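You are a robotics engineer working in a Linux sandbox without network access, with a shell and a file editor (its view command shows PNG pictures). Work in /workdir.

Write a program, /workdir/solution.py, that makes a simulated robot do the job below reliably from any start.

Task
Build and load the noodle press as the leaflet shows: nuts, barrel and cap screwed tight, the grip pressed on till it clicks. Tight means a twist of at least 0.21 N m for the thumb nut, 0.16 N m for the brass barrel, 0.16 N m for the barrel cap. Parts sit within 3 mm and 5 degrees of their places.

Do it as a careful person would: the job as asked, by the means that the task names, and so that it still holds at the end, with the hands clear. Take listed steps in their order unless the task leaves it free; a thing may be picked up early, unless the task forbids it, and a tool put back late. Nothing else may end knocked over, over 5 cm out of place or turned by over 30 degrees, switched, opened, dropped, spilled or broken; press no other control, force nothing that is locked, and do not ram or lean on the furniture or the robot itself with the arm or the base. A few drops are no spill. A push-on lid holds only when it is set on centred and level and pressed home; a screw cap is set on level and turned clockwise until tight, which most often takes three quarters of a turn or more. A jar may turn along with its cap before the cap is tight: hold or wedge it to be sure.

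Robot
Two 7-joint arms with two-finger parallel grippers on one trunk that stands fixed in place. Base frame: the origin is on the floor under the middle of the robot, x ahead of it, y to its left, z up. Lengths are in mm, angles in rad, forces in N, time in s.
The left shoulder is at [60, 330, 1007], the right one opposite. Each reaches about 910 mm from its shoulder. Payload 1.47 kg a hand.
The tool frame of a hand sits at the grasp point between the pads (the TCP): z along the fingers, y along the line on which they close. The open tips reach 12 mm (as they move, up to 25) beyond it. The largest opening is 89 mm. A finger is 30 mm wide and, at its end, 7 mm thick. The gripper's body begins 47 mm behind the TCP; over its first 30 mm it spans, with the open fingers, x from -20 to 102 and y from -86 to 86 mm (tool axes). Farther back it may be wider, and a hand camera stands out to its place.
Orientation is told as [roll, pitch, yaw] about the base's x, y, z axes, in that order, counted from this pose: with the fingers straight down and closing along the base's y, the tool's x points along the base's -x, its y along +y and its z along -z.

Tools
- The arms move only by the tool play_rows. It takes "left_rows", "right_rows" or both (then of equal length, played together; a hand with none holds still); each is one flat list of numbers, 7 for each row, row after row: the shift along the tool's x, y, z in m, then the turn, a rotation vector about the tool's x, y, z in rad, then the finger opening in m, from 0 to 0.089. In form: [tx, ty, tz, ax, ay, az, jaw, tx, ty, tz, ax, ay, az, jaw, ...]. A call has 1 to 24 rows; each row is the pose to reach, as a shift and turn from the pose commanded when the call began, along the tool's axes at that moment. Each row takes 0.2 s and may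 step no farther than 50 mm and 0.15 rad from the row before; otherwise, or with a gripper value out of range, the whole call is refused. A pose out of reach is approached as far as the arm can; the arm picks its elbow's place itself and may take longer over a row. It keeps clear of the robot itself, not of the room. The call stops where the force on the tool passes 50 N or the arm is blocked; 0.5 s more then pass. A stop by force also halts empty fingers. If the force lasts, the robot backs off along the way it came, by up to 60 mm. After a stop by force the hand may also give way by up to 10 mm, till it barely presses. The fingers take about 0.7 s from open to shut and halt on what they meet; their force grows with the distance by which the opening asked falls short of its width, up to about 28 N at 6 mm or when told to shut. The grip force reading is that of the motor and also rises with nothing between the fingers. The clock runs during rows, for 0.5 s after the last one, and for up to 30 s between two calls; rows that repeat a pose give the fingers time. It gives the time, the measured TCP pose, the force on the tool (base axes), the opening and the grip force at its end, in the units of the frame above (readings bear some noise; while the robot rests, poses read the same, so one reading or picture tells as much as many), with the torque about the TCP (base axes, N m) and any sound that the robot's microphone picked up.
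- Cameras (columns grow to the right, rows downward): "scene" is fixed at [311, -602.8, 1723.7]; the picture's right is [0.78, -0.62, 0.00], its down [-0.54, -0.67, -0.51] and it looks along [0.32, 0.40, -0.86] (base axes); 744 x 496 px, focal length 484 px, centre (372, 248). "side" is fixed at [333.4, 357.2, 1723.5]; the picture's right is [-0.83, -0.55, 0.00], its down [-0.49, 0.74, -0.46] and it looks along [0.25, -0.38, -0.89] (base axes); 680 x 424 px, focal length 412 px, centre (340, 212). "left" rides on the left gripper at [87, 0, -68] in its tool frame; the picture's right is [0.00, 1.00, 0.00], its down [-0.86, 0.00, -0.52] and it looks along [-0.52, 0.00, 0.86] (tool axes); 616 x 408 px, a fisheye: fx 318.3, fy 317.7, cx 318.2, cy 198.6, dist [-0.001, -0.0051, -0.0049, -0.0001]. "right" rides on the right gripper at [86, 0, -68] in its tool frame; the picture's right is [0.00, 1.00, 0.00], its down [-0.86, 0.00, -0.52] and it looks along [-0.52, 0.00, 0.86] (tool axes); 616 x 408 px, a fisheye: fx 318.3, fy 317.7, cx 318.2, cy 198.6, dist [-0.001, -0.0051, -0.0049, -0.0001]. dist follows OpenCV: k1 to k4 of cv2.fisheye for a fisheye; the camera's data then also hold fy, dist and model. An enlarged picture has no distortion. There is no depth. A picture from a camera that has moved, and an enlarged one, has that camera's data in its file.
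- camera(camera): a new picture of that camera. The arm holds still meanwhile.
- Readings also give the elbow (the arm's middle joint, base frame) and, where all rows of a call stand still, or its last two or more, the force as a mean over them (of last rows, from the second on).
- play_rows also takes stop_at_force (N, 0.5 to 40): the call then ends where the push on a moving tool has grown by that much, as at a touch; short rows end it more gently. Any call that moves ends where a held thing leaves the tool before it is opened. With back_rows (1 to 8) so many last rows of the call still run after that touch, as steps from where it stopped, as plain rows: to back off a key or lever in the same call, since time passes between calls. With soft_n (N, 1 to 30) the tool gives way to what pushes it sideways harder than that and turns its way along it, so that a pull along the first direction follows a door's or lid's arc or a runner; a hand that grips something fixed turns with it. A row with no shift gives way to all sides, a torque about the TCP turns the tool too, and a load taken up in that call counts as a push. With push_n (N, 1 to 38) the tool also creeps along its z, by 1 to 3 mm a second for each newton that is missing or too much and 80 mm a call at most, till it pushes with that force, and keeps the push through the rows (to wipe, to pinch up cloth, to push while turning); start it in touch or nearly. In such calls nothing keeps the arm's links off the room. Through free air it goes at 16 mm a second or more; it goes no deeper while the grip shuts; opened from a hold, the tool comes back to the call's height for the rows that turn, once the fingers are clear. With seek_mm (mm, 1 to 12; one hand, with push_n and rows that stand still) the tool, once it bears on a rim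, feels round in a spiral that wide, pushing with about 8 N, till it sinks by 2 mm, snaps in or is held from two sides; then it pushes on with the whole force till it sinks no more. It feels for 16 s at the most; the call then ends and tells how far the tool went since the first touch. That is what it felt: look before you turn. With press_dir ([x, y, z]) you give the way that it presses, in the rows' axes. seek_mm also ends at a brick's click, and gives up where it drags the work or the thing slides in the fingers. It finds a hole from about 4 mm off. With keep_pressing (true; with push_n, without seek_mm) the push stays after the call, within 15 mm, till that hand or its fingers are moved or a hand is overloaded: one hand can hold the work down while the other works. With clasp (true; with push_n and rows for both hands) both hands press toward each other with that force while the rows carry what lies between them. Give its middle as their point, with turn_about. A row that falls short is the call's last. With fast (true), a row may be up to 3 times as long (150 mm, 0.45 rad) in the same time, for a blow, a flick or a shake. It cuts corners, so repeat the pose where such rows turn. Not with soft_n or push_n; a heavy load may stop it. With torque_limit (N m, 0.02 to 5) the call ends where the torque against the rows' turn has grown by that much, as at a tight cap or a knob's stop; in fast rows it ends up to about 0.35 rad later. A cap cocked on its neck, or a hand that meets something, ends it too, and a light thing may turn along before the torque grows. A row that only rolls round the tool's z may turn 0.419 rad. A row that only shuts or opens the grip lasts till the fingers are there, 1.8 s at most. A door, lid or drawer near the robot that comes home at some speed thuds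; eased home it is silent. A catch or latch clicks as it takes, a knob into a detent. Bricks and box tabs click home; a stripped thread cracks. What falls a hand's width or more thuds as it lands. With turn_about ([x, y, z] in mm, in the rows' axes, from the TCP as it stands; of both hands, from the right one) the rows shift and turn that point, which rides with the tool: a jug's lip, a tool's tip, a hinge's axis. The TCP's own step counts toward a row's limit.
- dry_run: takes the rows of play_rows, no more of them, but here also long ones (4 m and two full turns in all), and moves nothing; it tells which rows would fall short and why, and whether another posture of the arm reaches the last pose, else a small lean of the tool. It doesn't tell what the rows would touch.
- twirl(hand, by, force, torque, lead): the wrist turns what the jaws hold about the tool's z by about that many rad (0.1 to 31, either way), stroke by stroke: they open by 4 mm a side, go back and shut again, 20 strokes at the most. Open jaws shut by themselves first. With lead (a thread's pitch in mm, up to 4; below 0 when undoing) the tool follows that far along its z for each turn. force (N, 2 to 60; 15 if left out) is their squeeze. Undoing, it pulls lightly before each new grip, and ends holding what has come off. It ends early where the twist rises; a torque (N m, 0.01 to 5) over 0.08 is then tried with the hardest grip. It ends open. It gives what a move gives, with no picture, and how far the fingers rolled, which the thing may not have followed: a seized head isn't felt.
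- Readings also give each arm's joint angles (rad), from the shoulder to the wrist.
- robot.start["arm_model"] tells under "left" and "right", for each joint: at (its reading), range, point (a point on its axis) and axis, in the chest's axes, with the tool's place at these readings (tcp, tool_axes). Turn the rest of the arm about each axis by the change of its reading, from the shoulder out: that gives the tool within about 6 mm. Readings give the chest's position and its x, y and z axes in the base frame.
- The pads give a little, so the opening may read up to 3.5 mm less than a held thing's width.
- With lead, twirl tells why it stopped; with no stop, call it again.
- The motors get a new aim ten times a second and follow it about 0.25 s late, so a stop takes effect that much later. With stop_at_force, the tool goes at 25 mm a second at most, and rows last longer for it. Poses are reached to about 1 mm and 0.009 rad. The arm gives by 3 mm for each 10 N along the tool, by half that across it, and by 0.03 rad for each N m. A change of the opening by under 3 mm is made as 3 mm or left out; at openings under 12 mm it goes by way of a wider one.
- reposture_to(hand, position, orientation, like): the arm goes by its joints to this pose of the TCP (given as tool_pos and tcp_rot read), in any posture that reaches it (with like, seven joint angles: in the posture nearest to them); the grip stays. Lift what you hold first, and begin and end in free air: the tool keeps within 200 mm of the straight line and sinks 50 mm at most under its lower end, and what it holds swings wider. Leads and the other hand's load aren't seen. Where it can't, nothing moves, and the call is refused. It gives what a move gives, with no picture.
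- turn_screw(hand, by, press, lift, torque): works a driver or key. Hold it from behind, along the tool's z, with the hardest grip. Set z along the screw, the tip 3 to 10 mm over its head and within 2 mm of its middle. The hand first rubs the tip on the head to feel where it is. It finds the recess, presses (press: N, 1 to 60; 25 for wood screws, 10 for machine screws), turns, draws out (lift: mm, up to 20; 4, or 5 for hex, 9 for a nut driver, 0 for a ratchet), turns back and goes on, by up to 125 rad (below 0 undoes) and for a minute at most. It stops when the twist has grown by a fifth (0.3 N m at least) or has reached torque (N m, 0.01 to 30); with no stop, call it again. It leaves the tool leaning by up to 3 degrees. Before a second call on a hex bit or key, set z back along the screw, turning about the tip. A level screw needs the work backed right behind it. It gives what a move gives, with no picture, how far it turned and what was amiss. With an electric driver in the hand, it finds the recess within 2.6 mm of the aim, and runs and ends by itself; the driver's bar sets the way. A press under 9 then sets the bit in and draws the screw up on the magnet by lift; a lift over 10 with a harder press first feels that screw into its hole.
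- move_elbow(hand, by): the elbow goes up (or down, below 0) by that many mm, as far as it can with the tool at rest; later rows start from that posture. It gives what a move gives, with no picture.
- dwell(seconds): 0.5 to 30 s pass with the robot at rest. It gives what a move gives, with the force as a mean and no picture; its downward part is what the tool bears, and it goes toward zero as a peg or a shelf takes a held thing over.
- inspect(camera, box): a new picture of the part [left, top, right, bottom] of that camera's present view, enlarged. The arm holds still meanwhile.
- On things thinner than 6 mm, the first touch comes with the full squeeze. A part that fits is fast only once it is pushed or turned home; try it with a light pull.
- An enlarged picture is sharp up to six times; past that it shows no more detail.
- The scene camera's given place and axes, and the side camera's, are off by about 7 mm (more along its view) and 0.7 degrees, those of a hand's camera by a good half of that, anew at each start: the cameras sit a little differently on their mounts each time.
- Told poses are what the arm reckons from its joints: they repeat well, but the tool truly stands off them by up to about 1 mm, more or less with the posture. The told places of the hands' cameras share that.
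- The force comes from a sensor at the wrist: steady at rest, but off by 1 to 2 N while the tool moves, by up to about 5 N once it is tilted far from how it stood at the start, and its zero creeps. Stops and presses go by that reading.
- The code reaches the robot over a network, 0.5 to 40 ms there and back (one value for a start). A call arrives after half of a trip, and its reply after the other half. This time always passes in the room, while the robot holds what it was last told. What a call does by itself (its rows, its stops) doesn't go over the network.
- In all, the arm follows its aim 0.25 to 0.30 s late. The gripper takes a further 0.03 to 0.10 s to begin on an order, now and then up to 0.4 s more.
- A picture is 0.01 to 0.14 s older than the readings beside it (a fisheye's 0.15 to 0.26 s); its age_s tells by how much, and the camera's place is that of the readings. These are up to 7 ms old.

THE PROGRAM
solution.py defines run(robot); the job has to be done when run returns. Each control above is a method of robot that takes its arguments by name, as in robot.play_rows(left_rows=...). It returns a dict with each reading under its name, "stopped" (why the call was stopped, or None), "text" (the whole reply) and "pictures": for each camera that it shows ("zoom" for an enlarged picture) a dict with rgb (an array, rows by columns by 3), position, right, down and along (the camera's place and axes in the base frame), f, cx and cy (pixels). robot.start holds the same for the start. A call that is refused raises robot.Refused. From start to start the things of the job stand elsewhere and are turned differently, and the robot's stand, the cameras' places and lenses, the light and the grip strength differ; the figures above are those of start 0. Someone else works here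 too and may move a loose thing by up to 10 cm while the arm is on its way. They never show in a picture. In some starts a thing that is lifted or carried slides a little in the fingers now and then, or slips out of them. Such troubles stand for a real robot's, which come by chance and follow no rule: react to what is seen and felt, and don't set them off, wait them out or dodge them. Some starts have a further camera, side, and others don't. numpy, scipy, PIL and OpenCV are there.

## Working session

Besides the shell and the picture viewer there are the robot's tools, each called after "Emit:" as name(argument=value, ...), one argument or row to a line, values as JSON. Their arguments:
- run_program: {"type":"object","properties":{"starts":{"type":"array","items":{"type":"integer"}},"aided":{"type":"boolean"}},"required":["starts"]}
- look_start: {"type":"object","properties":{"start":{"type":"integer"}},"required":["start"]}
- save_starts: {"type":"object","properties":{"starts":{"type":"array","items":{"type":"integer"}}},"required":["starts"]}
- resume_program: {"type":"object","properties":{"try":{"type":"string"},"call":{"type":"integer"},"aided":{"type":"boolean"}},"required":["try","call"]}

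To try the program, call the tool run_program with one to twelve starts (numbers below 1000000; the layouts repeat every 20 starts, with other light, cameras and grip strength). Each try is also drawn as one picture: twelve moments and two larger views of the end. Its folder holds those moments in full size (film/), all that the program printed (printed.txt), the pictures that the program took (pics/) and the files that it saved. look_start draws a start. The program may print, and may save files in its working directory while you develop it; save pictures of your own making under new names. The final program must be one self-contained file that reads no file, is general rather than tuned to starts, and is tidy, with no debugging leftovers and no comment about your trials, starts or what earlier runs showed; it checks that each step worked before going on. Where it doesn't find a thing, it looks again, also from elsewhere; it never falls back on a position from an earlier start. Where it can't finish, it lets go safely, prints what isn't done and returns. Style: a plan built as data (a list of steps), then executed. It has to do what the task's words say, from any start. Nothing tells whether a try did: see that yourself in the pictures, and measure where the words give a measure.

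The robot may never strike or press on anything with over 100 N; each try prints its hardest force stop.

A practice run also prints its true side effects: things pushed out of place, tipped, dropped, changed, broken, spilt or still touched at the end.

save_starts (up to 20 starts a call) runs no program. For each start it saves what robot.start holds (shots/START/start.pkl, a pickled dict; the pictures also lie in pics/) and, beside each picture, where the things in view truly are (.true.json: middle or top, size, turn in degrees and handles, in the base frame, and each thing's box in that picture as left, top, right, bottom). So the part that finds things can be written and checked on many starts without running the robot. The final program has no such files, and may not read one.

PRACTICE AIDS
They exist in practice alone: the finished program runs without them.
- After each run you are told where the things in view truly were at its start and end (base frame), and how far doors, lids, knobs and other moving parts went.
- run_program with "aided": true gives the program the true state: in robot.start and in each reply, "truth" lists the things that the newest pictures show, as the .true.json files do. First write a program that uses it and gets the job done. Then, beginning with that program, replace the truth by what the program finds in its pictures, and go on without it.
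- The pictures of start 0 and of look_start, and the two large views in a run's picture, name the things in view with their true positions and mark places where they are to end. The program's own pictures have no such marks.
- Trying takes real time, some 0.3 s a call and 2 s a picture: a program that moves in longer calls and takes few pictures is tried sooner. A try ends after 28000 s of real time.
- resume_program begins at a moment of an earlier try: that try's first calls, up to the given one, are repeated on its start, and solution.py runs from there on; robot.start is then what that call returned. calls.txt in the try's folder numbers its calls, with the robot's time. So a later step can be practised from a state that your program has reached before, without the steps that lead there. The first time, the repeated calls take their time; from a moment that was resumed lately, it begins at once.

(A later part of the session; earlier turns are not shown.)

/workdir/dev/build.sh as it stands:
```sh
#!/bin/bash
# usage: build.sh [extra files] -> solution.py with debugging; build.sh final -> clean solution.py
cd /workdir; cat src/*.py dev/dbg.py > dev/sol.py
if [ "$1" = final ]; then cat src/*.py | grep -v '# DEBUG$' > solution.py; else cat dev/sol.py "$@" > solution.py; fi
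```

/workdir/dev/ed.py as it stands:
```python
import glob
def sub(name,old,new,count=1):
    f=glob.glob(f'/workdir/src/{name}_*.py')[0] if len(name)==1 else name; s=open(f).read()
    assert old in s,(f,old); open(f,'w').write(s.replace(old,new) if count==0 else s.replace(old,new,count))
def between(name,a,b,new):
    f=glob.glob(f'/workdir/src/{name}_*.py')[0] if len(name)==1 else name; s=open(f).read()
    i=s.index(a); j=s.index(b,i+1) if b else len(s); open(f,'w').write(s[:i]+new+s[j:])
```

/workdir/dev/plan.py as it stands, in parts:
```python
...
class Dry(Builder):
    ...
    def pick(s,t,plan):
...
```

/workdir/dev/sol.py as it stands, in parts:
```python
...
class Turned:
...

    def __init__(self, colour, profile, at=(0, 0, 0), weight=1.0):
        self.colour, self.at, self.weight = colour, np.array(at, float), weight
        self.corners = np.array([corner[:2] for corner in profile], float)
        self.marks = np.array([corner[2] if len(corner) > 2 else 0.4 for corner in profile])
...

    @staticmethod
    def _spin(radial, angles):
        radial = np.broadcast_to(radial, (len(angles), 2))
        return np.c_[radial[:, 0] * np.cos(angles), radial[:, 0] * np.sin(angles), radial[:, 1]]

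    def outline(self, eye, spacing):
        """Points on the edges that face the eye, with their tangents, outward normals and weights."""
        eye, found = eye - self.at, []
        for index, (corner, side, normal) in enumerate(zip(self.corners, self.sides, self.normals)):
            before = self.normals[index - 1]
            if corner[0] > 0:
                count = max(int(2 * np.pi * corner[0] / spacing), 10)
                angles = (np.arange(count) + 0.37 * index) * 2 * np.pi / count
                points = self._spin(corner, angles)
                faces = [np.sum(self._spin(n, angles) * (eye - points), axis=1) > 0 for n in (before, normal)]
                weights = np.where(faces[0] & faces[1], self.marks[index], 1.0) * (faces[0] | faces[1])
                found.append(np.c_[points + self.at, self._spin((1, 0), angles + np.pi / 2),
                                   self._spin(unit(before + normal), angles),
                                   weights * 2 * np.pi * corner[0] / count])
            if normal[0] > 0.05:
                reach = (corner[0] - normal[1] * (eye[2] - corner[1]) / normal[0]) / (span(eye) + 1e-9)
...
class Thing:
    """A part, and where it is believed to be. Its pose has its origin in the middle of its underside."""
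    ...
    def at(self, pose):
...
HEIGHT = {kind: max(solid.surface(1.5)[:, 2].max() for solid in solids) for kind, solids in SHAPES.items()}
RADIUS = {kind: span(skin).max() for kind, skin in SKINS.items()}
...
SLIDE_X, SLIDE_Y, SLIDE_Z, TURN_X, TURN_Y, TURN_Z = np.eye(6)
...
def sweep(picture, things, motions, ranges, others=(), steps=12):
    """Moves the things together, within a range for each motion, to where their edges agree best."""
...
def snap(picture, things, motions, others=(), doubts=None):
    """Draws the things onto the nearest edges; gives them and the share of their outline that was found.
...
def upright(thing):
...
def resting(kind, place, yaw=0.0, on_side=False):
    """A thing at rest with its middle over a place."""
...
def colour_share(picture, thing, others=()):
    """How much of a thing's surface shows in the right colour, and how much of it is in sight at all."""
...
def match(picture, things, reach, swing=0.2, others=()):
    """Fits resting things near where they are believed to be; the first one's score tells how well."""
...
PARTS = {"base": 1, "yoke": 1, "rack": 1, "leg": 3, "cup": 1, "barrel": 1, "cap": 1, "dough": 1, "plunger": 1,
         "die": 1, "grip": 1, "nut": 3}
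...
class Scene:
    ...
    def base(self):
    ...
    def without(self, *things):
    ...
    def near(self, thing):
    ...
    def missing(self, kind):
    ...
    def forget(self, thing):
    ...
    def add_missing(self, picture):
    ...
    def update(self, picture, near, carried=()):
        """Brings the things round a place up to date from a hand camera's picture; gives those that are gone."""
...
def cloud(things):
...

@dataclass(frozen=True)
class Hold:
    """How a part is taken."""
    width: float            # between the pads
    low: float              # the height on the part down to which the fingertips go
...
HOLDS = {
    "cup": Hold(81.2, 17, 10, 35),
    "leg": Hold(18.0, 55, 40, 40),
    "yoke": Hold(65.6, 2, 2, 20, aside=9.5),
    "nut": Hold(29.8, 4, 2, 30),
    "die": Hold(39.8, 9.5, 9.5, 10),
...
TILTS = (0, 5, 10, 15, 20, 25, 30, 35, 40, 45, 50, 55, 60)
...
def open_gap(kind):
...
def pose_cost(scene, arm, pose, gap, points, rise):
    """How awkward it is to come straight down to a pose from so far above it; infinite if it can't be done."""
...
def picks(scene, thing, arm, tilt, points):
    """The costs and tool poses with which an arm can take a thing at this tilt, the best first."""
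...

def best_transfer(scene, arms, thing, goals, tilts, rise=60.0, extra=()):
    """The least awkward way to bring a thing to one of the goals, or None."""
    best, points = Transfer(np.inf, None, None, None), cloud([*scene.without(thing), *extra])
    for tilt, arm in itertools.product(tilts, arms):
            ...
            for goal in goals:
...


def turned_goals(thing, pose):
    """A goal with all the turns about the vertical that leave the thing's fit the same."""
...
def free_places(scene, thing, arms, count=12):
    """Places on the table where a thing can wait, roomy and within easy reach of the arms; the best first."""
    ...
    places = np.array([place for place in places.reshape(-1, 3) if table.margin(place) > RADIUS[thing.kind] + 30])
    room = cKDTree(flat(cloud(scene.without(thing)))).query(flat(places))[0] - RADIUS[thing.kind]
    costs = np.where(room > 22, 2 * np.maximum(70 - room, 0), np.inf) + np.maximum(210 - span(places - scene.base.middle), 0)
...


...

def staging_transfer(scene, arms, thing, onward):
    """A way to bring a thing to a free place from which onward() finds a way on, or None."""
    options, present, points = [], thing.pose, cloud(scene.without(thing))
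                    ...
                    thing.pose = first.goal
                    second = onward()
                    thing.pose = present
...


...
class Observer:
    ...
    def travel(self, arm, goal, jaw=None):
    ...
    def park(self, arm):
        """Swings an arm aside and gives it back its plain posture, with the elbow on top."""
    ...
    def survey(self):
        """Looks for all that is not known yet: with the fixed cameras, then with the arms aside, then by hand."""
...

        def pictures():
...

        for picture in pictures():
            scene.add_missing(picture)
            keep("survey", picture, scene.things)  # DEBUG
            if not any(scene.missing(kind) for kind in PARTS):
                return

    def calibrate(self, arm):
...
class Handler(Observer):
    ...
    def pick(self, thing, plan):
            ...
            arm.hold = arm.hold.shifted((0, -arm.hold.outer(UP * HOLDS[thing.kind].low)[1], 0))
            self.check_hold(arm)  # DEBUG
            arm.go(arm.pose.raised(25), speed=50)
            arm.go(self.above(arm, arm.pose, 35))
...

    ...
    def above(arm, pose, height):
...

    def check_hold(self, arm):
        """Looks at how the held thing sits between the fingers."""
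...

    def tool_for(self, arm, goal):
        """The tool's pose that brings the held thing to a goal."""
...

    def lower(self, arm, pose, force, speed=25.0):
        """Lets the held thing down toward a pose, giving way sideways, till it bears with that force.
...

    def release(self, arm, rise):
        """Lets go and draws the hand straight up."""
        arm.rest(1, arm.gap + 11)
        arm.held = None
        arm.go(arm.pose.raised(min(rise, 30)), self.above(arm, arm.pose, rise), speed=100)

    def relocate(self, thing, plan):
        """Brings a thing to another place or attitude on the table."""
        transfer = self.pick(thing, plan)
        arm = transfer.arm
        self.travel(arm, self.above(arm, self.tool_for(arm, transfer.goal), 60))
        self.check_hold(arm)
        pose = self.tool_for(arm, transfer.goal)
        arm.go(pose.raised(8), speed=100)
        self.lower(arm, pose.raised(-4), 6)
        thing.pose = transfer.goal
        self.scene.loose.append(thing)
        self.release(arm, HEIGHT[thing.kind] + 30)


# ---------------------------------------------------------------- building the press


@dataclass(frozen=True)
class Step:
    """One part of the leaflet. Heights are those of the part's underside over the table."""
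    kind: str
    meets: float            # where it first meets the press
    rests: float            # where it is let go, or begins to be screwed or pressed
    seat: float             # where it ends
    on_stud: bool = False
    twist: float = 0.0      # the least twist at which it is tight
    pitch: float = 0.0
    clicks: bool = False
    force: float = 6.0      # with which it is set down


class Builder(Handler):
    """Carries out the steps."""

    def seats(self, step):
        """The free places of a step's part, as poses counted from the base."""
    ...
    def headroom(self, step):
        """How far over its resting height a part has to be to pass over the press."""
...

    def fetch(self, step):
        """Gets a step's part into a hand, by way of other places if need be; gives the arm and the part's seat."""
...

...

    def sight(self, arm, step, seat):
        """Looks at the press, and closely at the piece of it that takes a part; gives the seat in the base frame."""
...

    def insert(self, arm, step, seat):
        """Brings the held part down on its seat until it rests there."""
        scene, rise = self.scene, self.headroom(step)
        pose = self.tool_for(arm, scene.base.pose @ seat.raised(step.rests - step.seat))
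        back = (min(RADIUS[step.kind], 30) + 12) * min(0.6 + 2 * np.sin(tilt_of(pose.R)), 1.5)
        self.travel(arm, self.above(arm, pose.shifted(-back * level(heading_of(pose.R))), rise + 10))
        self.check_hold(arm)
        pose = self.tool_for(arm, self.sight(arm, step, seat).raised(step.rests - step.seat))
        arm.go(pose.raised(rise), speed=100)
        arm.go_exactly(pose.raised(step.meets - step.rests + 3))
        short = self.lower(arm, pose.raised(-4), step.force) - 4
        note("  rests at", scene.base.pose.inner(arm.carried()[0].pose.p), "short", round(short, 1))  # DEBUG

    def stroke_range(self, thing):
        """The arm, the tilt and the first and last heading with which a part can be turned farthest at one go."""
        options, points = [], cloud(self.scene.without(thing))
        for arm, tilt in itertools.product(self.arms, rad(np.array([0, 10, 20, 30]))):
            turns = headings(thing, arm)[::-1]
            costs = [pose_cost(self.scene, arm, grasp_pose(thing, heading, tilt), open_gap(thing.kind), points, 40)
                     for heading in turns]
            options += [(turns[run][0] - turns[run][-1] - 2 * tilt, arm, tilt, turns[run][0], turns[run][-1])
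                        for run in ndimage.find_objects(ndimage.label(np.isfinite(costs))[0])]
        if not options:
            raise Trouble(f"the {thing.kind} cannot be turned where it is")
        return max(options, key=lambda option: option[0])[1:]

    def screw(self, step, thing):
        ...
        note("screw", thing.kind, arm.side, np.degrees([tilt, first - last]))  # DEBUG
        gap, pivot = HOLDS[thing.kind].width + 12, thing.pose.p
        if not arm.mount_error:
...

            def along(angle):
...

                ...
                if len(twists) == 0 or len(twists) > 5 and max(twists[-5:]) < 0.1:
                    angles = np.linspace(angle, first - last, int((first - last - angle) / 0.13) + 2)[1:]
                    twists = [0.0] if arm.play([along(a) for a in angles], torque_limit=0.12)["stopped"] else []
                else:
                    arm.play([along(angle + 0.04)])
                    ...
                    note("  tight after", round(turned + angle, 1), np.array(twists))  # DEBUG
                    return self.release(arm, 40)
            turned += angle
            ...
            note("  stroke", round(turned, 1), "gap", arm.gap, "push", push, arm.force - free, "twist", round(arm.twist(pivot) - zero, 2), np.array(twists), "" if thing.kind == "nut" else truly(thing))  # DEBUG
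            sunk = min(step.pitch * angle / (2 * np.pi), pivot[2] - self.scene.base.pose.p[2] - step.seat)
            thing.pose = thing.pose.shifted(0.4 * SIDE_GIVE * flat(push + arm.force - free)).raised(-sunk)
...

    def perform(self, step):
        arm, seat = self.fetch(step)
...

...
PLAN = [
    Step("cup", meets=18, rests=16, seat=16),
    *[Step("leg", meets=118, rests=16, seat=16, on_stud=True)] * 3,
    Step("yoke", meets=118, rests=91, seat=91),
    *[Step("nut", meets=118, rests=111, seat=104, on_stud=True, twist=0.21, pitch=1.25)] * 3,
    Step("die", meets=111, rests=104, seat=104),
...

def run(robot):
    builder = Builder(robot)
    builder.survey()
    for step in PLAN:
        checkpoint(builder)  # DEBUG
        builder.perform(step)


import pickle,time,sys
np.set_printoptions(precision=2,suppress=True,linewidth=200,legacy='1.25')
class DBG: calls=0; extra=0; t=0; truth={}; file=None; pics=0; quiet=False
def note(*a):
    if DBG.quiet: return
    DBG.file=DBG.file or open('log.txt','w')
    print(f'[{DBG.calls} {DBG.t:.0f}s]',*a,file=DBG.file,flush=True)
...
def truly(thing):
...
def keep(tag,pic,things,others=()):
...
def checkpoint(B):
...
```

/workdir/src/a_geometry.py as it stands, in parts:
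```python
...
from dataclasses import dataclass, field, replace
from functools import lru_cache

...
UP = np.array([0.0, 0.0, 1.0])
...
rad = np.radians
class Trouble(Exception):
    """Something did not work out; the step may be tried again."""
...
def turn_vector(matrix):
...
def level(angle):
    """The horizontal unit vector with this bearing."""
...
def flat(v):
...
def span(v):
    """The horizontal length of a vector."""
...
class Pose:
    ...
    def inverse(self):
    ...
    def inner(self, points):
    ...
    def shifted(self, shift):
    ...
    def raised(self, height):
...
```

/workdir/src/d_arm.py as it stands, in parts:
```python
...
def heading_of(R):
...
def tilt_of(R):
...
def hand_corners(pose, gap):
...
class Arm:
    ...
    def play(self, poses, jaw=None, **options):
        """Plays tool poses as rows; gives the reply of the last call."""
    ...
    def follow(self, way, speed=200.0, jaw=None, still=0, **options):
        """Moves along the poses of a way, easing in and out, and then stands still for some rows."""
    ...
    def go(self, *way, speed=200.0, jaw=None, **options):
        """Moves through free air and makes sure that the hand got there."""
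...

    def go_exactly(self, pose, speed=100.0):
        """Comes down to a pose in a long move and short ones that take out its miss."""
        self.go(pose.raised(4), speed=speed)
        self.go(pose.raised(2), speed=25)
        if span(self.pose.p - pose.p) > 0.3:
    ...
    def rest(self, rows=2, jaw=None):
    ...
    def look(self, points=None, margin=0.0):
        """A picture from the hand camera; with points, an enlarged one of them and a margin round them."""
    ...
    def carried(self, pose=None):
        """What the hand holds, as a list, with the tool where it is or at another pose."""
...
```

```bash
cd /workdir/dev; python - <<'E'
from ed import *
sub('h','def best_transfer(','''def pick_cost(scene, arms, thing, obstacles):
    """How awkward the best way to take a thing is."""
    points = cloud(obstacles)
    return min((cost for arm in arms for tilt in TILTS for cost, _ in picks(scene, thing, arm, rad(tilt), points)),
               default=np.inf)


def best_transfer(''')
sub('h','''rise=60.0, extra=()):''','''rise=60.0):''')
sub('h','cloud([*scene.without(thing), *extra])','cloud(scene.without(thing))')
sub('h','''def staging_transfer(scene, arms, thing, onward):
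    """A way to bring a thing to a free place from which onward() finds a way on, or None."""''','''def staging_transfer(scene, arms, thing, onward=None):
    """A way to bring a thing to a free place, one from which onward() finds a way on; or None."""''')
sub('h','second = onward()','second = onward() if onward else first')
sub('d','''    def go_exactly(self, pose, speed=100.0):
        """Comes down to a pose in a long move and short ones that take out its miss."""
        self.go(pose.raised(4), speed=speed)
''','''    def go_exactly(self, pose):
        """Comes down to a pose in a wary move and short ones that take out its miss."""
        self.go(pose.raised(4), speed=25, stop_at_force=5)
''')
between('j','    def check_hold(self, arm):','    def tool_for','''    @staticmethod
    def grips(arm):
        """Whether the fingers still stand as wide as the held thing."""
        return arm.gap > HOLDS[arm.held.kind].width - 6

    def check_hold(self, arm):
        """Makes sure that the thing is still held, and follows it if it has slid between the fingers."""
        thing = arm.carried()[0]
        picture = arm.look(thing.points, 12)
        ahead, across = level(heading_of(arm.pose.R)), arm.pose.R[:, 1]
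        motions = [np.r_[ahead, 0, 0, 0], SLIDE_Z, np.r_[0, 0, 0, across], np.r_[across, 0, 0, 0], TURN_Z]
        (near,), near_found = snap(picture, [thing], motions, doubts=[2, 2, 0.05, 1, 0.05])
        (seen,), found = snap(picture, sweep(picture, [thing], motions[:3], [8, 8, 0.15], steps=6), motions, doubts=[2, 2, 0.05, 1, 0.05])
        note("  hold", thing.kind, "gap", arm.gap, *[f"{np.array([ahead, across, UP]) @ (t.middle - thing.middle)} {np.degrees(across @ turn_vector(t.pose.R @ thing.pose.R.T)):.1f} q {q:.2f}" for t, q in ((near, near_found), (seen, found))], "col", round(colour_share(picture, thing)[0], 2), truly(thing))  # DEBUG
        keep("hold", picture, [thing])  # DEBUG
        if not self.grips(arm) or HOLDS[thing.kind].jaw and colour_share(picture, seen)[0] < 0.4:
            arm.held = None
            raise Trouble(f"the {thing.kind} slipped out of the fingers")

''')
sub('j','''            self.check_hold(arm)  # DEBUG
''','')
between('j','    def release(self, arm, rise):',None,'''    def release(self, arm, rise):
        """Lets go and draws the hand straight up."""
        arm.rest(3, arm.gap + 11)
        arm.held = None
        arm.go(arm.pose.raised(min(rise, 30)), self.above(arm, arm.pose, rise), speed=100)

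    def put_down(self, arm, goal):
        """Sets the held thing on the table."""
        scene, thing = self.scene, arm.held
        self.travel(arm, self.above(arm, self.tool_for(arm, goal), 95))
        scene.update(arm.look(), goal.p, arm.carried())
        if cKDTree(flat(cloud(scene.things))).query(flat(thing.at(goal).points))[0].min() < 8:
            raise Trouble(f"the place for the {thing.kind} is no longer free")
        arm.go(self.tool_for(arm, goal).raised(30), speed=100)
        self.check_hold(arm)
        if self.lower(arm, self.tool_for(arm, goal).raised(-4), 3) > 10:
            raise Trouble(f"the {thing.kind} did not come down on the table")
        thing.pose = goal
        scene.loose.append(thing)
        self.release(arm, HEIGHT[thing.kind] + 30)

    def relocate(self, thing, plan):
        """Brings a thing to another place or attitude on the table."""
        transfer = self.pick(thing, plan)
        self.put_down(transfer.arm, transfer.goal)

    def put_aside(self, arm):
        """Sets the held thing down on a free place, the way up it was found."""
        scene, thing, points = self.scene, arm.held, cloud(self.scene.things)
        goals = [resting(thing.kind, place, rad(yaw), not upright(thing)).pose
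                 for place in free_places(scene, thing, [arm]) for yaw in range(0, 360, 20)]
        costs = [pose_cost(scene, arm, self.tool_for(arm, goal), open_gap(thing.kind), points, 60) for goal in goals]
        if min(costs, default=np.inf) == np.inf:
            raise Trouble(f"there is no place to put the {thing.kind} down")
        self.put_down(arm, goals[np.argmin(costs)])

    def withdraw(self, arm):
        """Draws a hand straight up until it is over everything, with what it still holds."""
        if arm.held and not self.grips(arm):
            arm.held = None
        if not arm.held and arm.jaw < arm.gap + 1:
            arm.rest(3, arm.gap + 11)
        lowest = min(part[..., 2].min(initial=np.inf) for part in (hand_corners(arm.pose, arm.gap), cloud(arm.carried())))
        points = cloud(self.scene.things)
        rise = points[span(points - arm.pose.p) < 130, 2].max(initial=self.scene.table.z + 50) + 25 - lowest
        if rise > 0:
            arm.follow([self.above(arm, arm.pose, height) for height in np.linspace(0, rise, 6)[1:]], 50, still=2)

    def recover(self, trouble):
        """Frees the hands after a trouble and finds what has gone astray."""
        for arm in self.arms:
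            if not arm.parked:
                self.withdraw(arm)
        if isinstance(trouble, Lost):
            self.scene.forget(trouble.thing)
        for arm in self.arms:
            if arm.held:
                self.put_aside(arm)
        self.survey()


''')
sub('i','''        for picture in pictures():
            scene.add_missing(picture)
            keep("survey", picture, scene.things)  # DEBUG
            if not any(scene.missing(kind) for kind in PARTS):
                return
''','''        views = pictures()
        while any(scene.missing(kind) for kind in PARTS) and (picture := next(views, None)):
            scene.add_missing(picture)
            keep("survey", picture, scene.things)  # DEBUG
''')
between('k','    def fetch(self, step):','    def sight(','''    def make_room(self, plan):
        """Moves those parts aside that the growing press would shut in."""
        scene = self.scene
        built, waiting = [*scene.press], [*scene.loose]
        for step in dict.fromkeys(plan):
            for thing in [thing for thing in waiting if thing.kind == step.kind]:
                waiting.remove(thing)
                later = pick_cost(scene, self.arms, thing, built + waiting)
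                if later > 45 and pick_cost(scene, self.arms, thing, scene.without(thing)) < later - 12:
                    self.relocate(thing, partial(staging_transfer, scene, self.arms, thing))
            built += [Thing(step.kind, scene.base.pose @ seat) for seat in self.seats(step)]

    def fetch(self, step):
        """Gets a step's part into a hand, by way of other places if need be; gives the arm and the part's seat."""
        scene = self.scene
        parts = [thing for thing in scene.loose if thing.kind == step.kind]
        if not parts:
            raise Trouble(f"the {step.kind} is nowhere to be seen")
        thing = min(parts, key=lambda thing: span(thing.middle))
        if not upright(thing):
            self.relocate(thing, self.make_feasible(thing, partial(standing_transfer, scene, self.arms, thing)))
        transfer = self.pick(thing, self.make_feasible(thing, partial(self.press_transfer, step, thing)))
        chosen = scene.base.pose.inverse() @ transfer.goal
        seat = min(self.seats(step), key=lambda seat: span(seat.p - chosen.p))
        return transfer.arm, min(turned_goals(thing, seat), key=lambda goal: np.linalg.norm(goal.R - chosen.R))

    def make_feasible(self, thing, plan):
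        """Moves a thing, or what hems it in, to a better place until the plan finds a way; gives the plan."""
        scene = self.scene
        neighbours = sorted((other for other in scene.near(thing) if other in scene.loose and other.kind in HOLDS),
                            key=lambda other: span(other.middle - thing.middle))
        for other in [thing, *neighbours[:1], thing, *neighbours[1:2], thing]:
            staging = partial(staging_transfer, scene, self.arms, other, plan if other is thing else None)
            if not plan() and staging():
                self.relocate(other, staging)
        return plan

''')
between('k','    def insert(self','    def stroke_range','''    def insert(self, arm, step, seat):
        """Brings the held part down on its seat until it rests there; gives the pose in which it does."""
        scene, rise = self.scene, self.headroom(step)
        for attempt in range(3):
            pose = self.tool_for(arm, scene.base.pose @ seat.raised(step.rests - step.seat))
            back = (min(RADIUS[step.kind], 30) + 12) * min(0.6 + 2 * np.sin(tilt_of(pose.R)), 1.5)
            self.travel(arm, self.above(arm, pose.shifted(-back * level(heading_of(pose.R))), rise + 10))
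            goal = self.sight(arm, step, seat).raised(step.rests - step.seat)
            self.check_hold(arm)
            pose = self.tool_for(arm, goal)
            arm.go(pose.raised(rise), speed=100)
            arm.go_exactly(pose.raised(step.meets - step.rests + 3))
            short = self.lower(arm, pose.raised(-4), step.force) - 4
            note("  rests at", scene.base.pose.inner(arm.carried()[0].pose.p), "short", round(short, 1))  # DEBUG
            if short > 2.5 and attempt and not HOLDS[step.kind].jaw:
                arm.play([arm.pose] * 2, push_n=8, seek_mm=5, press_dir=(-arm.pose.R[2]).tolist())
                short = self.lower(arm, pose.shifted(flat(arm.pose.p - pose.p)).raised(-4), step.force) - 4
                note("  sought; rests at", scene.base.pose.inner(arm.carried()[0].pose.p), "short", round(short, 1))  # DEBUG
            if short <= 2.5:
                return goal
            arm.look(); note("  stuck", truly(arm.carried()[0]))  # DEBUG
            arm.go(arm.pose.raised(rise - short), speed=50)
        raise Trouble(f"the {step.kind} does not go into its place")

''')
sub('k','''                    angles = np.linspace(angle, first - last, int((first - last - angle) / 0.13) + 2)[1:]
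                    twists = [0.0] if arm.play([along(a) for a in angles], torque_limit=0.12)["stopped"] else []
''','''                    fast = along(first - last).p[2] - start.p[2] + pivot[2] > seat + 1.5
                    angles = np.linspace(angle, first - last, int((first - last - angle) / (0.28 if fast else 0.13)) + 2)
                    reply = arm.play([along(a) for a in angles[1:]], torque_limit=0.12, fast=bool(fast))
                    twists = [0.0] if reply["stopped"] else []
''')
sub('k','gap, pivot = HOLDS[thing.kind].width + 12, thing.pose.p','gap, seat = HOLDS[thing.kind].width + 12, self.scene.base.pose.p[2] + step.seat')
sub('k','pivot[2] - self.scene.base.pose.p[2] - step.seat)','pivot[2] - seat)')
sub('k','''                    return self.release(arm, 40)''','''                    thing.pose = thing.pose.raised(seat - pivot[2])
                    self.release(arm, 40)
                    return self.confirm(arm, thing)''')
between('k','    def perform(self, step):',None,'''    def click(self, arm):
        """Gives the held part brief pushes, each firmer than the last, till it is heard to click.

        The dough bears these pushes through the plunger; a lasting one would dent it.
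        """
        start = arm.pose
        for depth in (14, 17, 20, 24, 28):
            reply = arm.play([start.raised(-depth)] * 2 + [start] * 3)
            note("  push", depth, reply.get("heard"), arm.force, arm.gap)  # DEBUG
            if any(sound in str(reply.get("heard")) for sound in ("snap", "click")):
                return
        raise Trouble("the grip does not click")

    def confirm(self, arm, thing):
        """Looks whether a part sits in its place on the press."""
        others = self.scene.without(thing)
        picture = arm.look(thing.points, 10)
        seen = match(picture, [thing], 4, 0.05, others)[0]
        note("  confirm", thing.kind, (seen.middle - thing.middle)[:2], round(seen.score, 2), np.round(colour_share(picture, seen, others), 2), truly(thing))  # DEBUG
        keep("confirm", picture, [seen], others)  # DEBUG

    def place(self, step):
        arm, seat = self.fetch(step)
        thing, rise = arm.held, self.headroom(step)
        pose = self.insert(arm, step, seat)
        if step.clicks:
            self.click(arm)
        thing.pose = pose if step.twist else pose.raised(step.seat - step.rests)
        self.scene.press.append(thing)
        self.release(arm, rise)
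        self.confirm(arm, thing)

    def persist(self, action):
        """Tries an action again, from a clean state, for as long as it runs into trouble."""
        trouble = None
        for _ in range(TRIES):
            try:
                if trouble:
                    self.recover(trouble)
                return action()
            except Trouble as new:
                trouble = new
                note("TROUBLE", trouble); print("trouble:", trouble)  # DEBUG
        raise trouble

    def perform(self, step):
        count = len(self.scene.press)
        self.persist(lambda: len(self.scene.press) > count or self.place(step))
        if step.twist:
            self.persist(partial(self.screw, step, self.scene.press[-1]))


''')
sub('k','''

@dataclass(frozen=True)
class Step:''','''
TRIES = 5


@dataclass(frozen=True)
class Step:''')
between('l','def run(robot):',None,'''def run(robot):
    builder, done = Builder(robot), 0
    try:
        builder.survey()
        builder.persist(partial(builder.make_room, PLAN))
        for step in PLAN:
            checkpoint(builder)  # DEBUG
            builder.perform(step)
            done += 1
    except Trouble as trouble:
        print(f"Stopped because {trouble}. Not done: {', '.join(step.kind for step in PLAN[done:])}.")
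    for arm in builder.arms:
        builder.park(arm)
''')
sub('a','from functools import lru_cache','from functools import lru_cache, partial')
E
cd ..; dev/build.sh; export OMP_NUM_THREADS=1; (python dev/plan.py 0 1 2 3 4 5 6 7 8 9 > /tmp/p1.txt 2>&1 &  python dev/plan.py 10 11 12 13 14 15 16 17 18 19 > /tmp/p2.txt 2>&1; wait); cat /tmp/p1.txt /tmp/p2.txt
```

```text
0  | le:l20/34 le:l30/45 nu:l25/25 nu:l25/30 nu~r20:140 [ ba:r0/59(sw-20,-100)ba] [ ba:r50/55(sw101,47)ba] [ gr:r30/37gr] 14s
1  | [ ba:r0/60(sw64,100)ba] [ ba:r50/55(sw-103,-29)ba] 14s
2  [ ca:r25/160ca] | cu:r5/28 le:l25/39 le:l35/49 nu~r10:140 [ ba:r0/59(sw25,100)ba] [ ba:r50/55(sw-102,-30)ba] 16s
3  | le:l25/38 nu~r10:120 nu:r30/38 [ ba:r50/55(sw-92,-30)ba] 12s
4  | [ cu:r20/37cu] le:l25/39 nu:l25/25 nu~r30:140 [ ba:r0/59(sw-28,-80)ba] [ ba:r50/55(sw-99,-47)ba] ba~r10:160 ca~r10:140 18s
5  | [ cu:r30/50cu] le:l15/28 le:l30/44 nu~r20:140 [ ba:r0/59(sw25,100)ba] [ ba:r50/55(sw-103,-30)ba] [ do:l45/61do] 21s
6  [ do:r40/101do] | le:l15/28 le:l25/39 nu~r20:140 [ ba:r0/60(sw-61,80)ba] [ ba:r50/55(sw103,30)ba] pl:r25/28 16s
7  | le:l15/28 le:l30/44 nu~r20:100 [ ba:r0/59(sw26,100)ba] [ ba:r50/54(sw-98,-30)ba] ca~r10:140 18s
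8  | [ cu:r35/55cu] le:l25/39 le:l35/49 [ nu:r40/58nu] nu~r10:140 [ ba:r0/61(sw-99,-80)ba] [ ba:r50/55(sw-103,-30)ba] do:r30/36 ca:r20/28 19s
9  | [ cu:r20/41cu] [ yo:l25/44yo] [ ba:r0/60(sw-67,-100)ba] [ ba:r50/55(sw103,30)ba] pl:r35/37 18s
10  [ di:r40/95di] | le:l25/39 le:l35/49 nu~r10:140 [ ba:r15/78(sw-77,106)ba] [ ba:r50/54(sw-99,-30)ba] 15s
11  | [ cu:l35/58cu] le:l20/34 nu~r20:140 [ ba:r0/57(sw2,-80)ba] [ ba:r50/55(sw-102,-30)ba] 17s
12  | [ cu:r30/51cu] le:l25/39 nu:l20/25 nu~r20:100 [ ba:r0/61(sw59,-100)ba] [ ba:r50/56(sw101,62)ba] [ do:l45/58do] [ ca:r30/51ca] 18s
13  | [ cu:r30/52cu] le:l25/39 nu:l25/26 [ ba:r0/62(sw-24,-100)ba] [ ba:r50/55(sw103,30)ba] do:r25/37 14s
14  | [ ba:r0/59(sw-16,100)ba] [ ba:r50/55(sw-103,-29)ba] 13s
15  | cu:r5/26 le:l30/45 yo:l20/27 nu~l10:120 nu~r20:120 [ ba:r50/55(sw89,30)ba] ba~r10:140 [ ca:r40/74ca] ca~r30:160 20s
16  | cu:r20/71 le:l15/28 nu:l25/25 nu~r10:160 [ ba:r0/60(sw-28,100)ba] [ ba:r50/56(sw-98,-65)ba] pl:r35/36 13s
17  | [ ba:r50/60(sw-94,-29)ba] 15s
18  | le:l15/28 le:l30/44 nu~r20:140 [ nu:l40/50nu] [ ba:r50/54(sw72,30)ba] ca:r20/63 17s
19  [ do:r35/109do] | [ cu:r30/49cu] le:r25/39 le:l25/39 nu~r10:140 [ ba:r0/61(sw61,100)ba] [ ba:r50/55(sw-98,-47)ba] 20s
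```

```bash
cd /workdir; df -h . | tail -1; du -sh runs/010_start17 runs; dev/build.sh; python -c "import solution"
```

```text
/dev/vda        252G  2.5G   79G   4% /
133M	runs/010_start17
831M	runs
```

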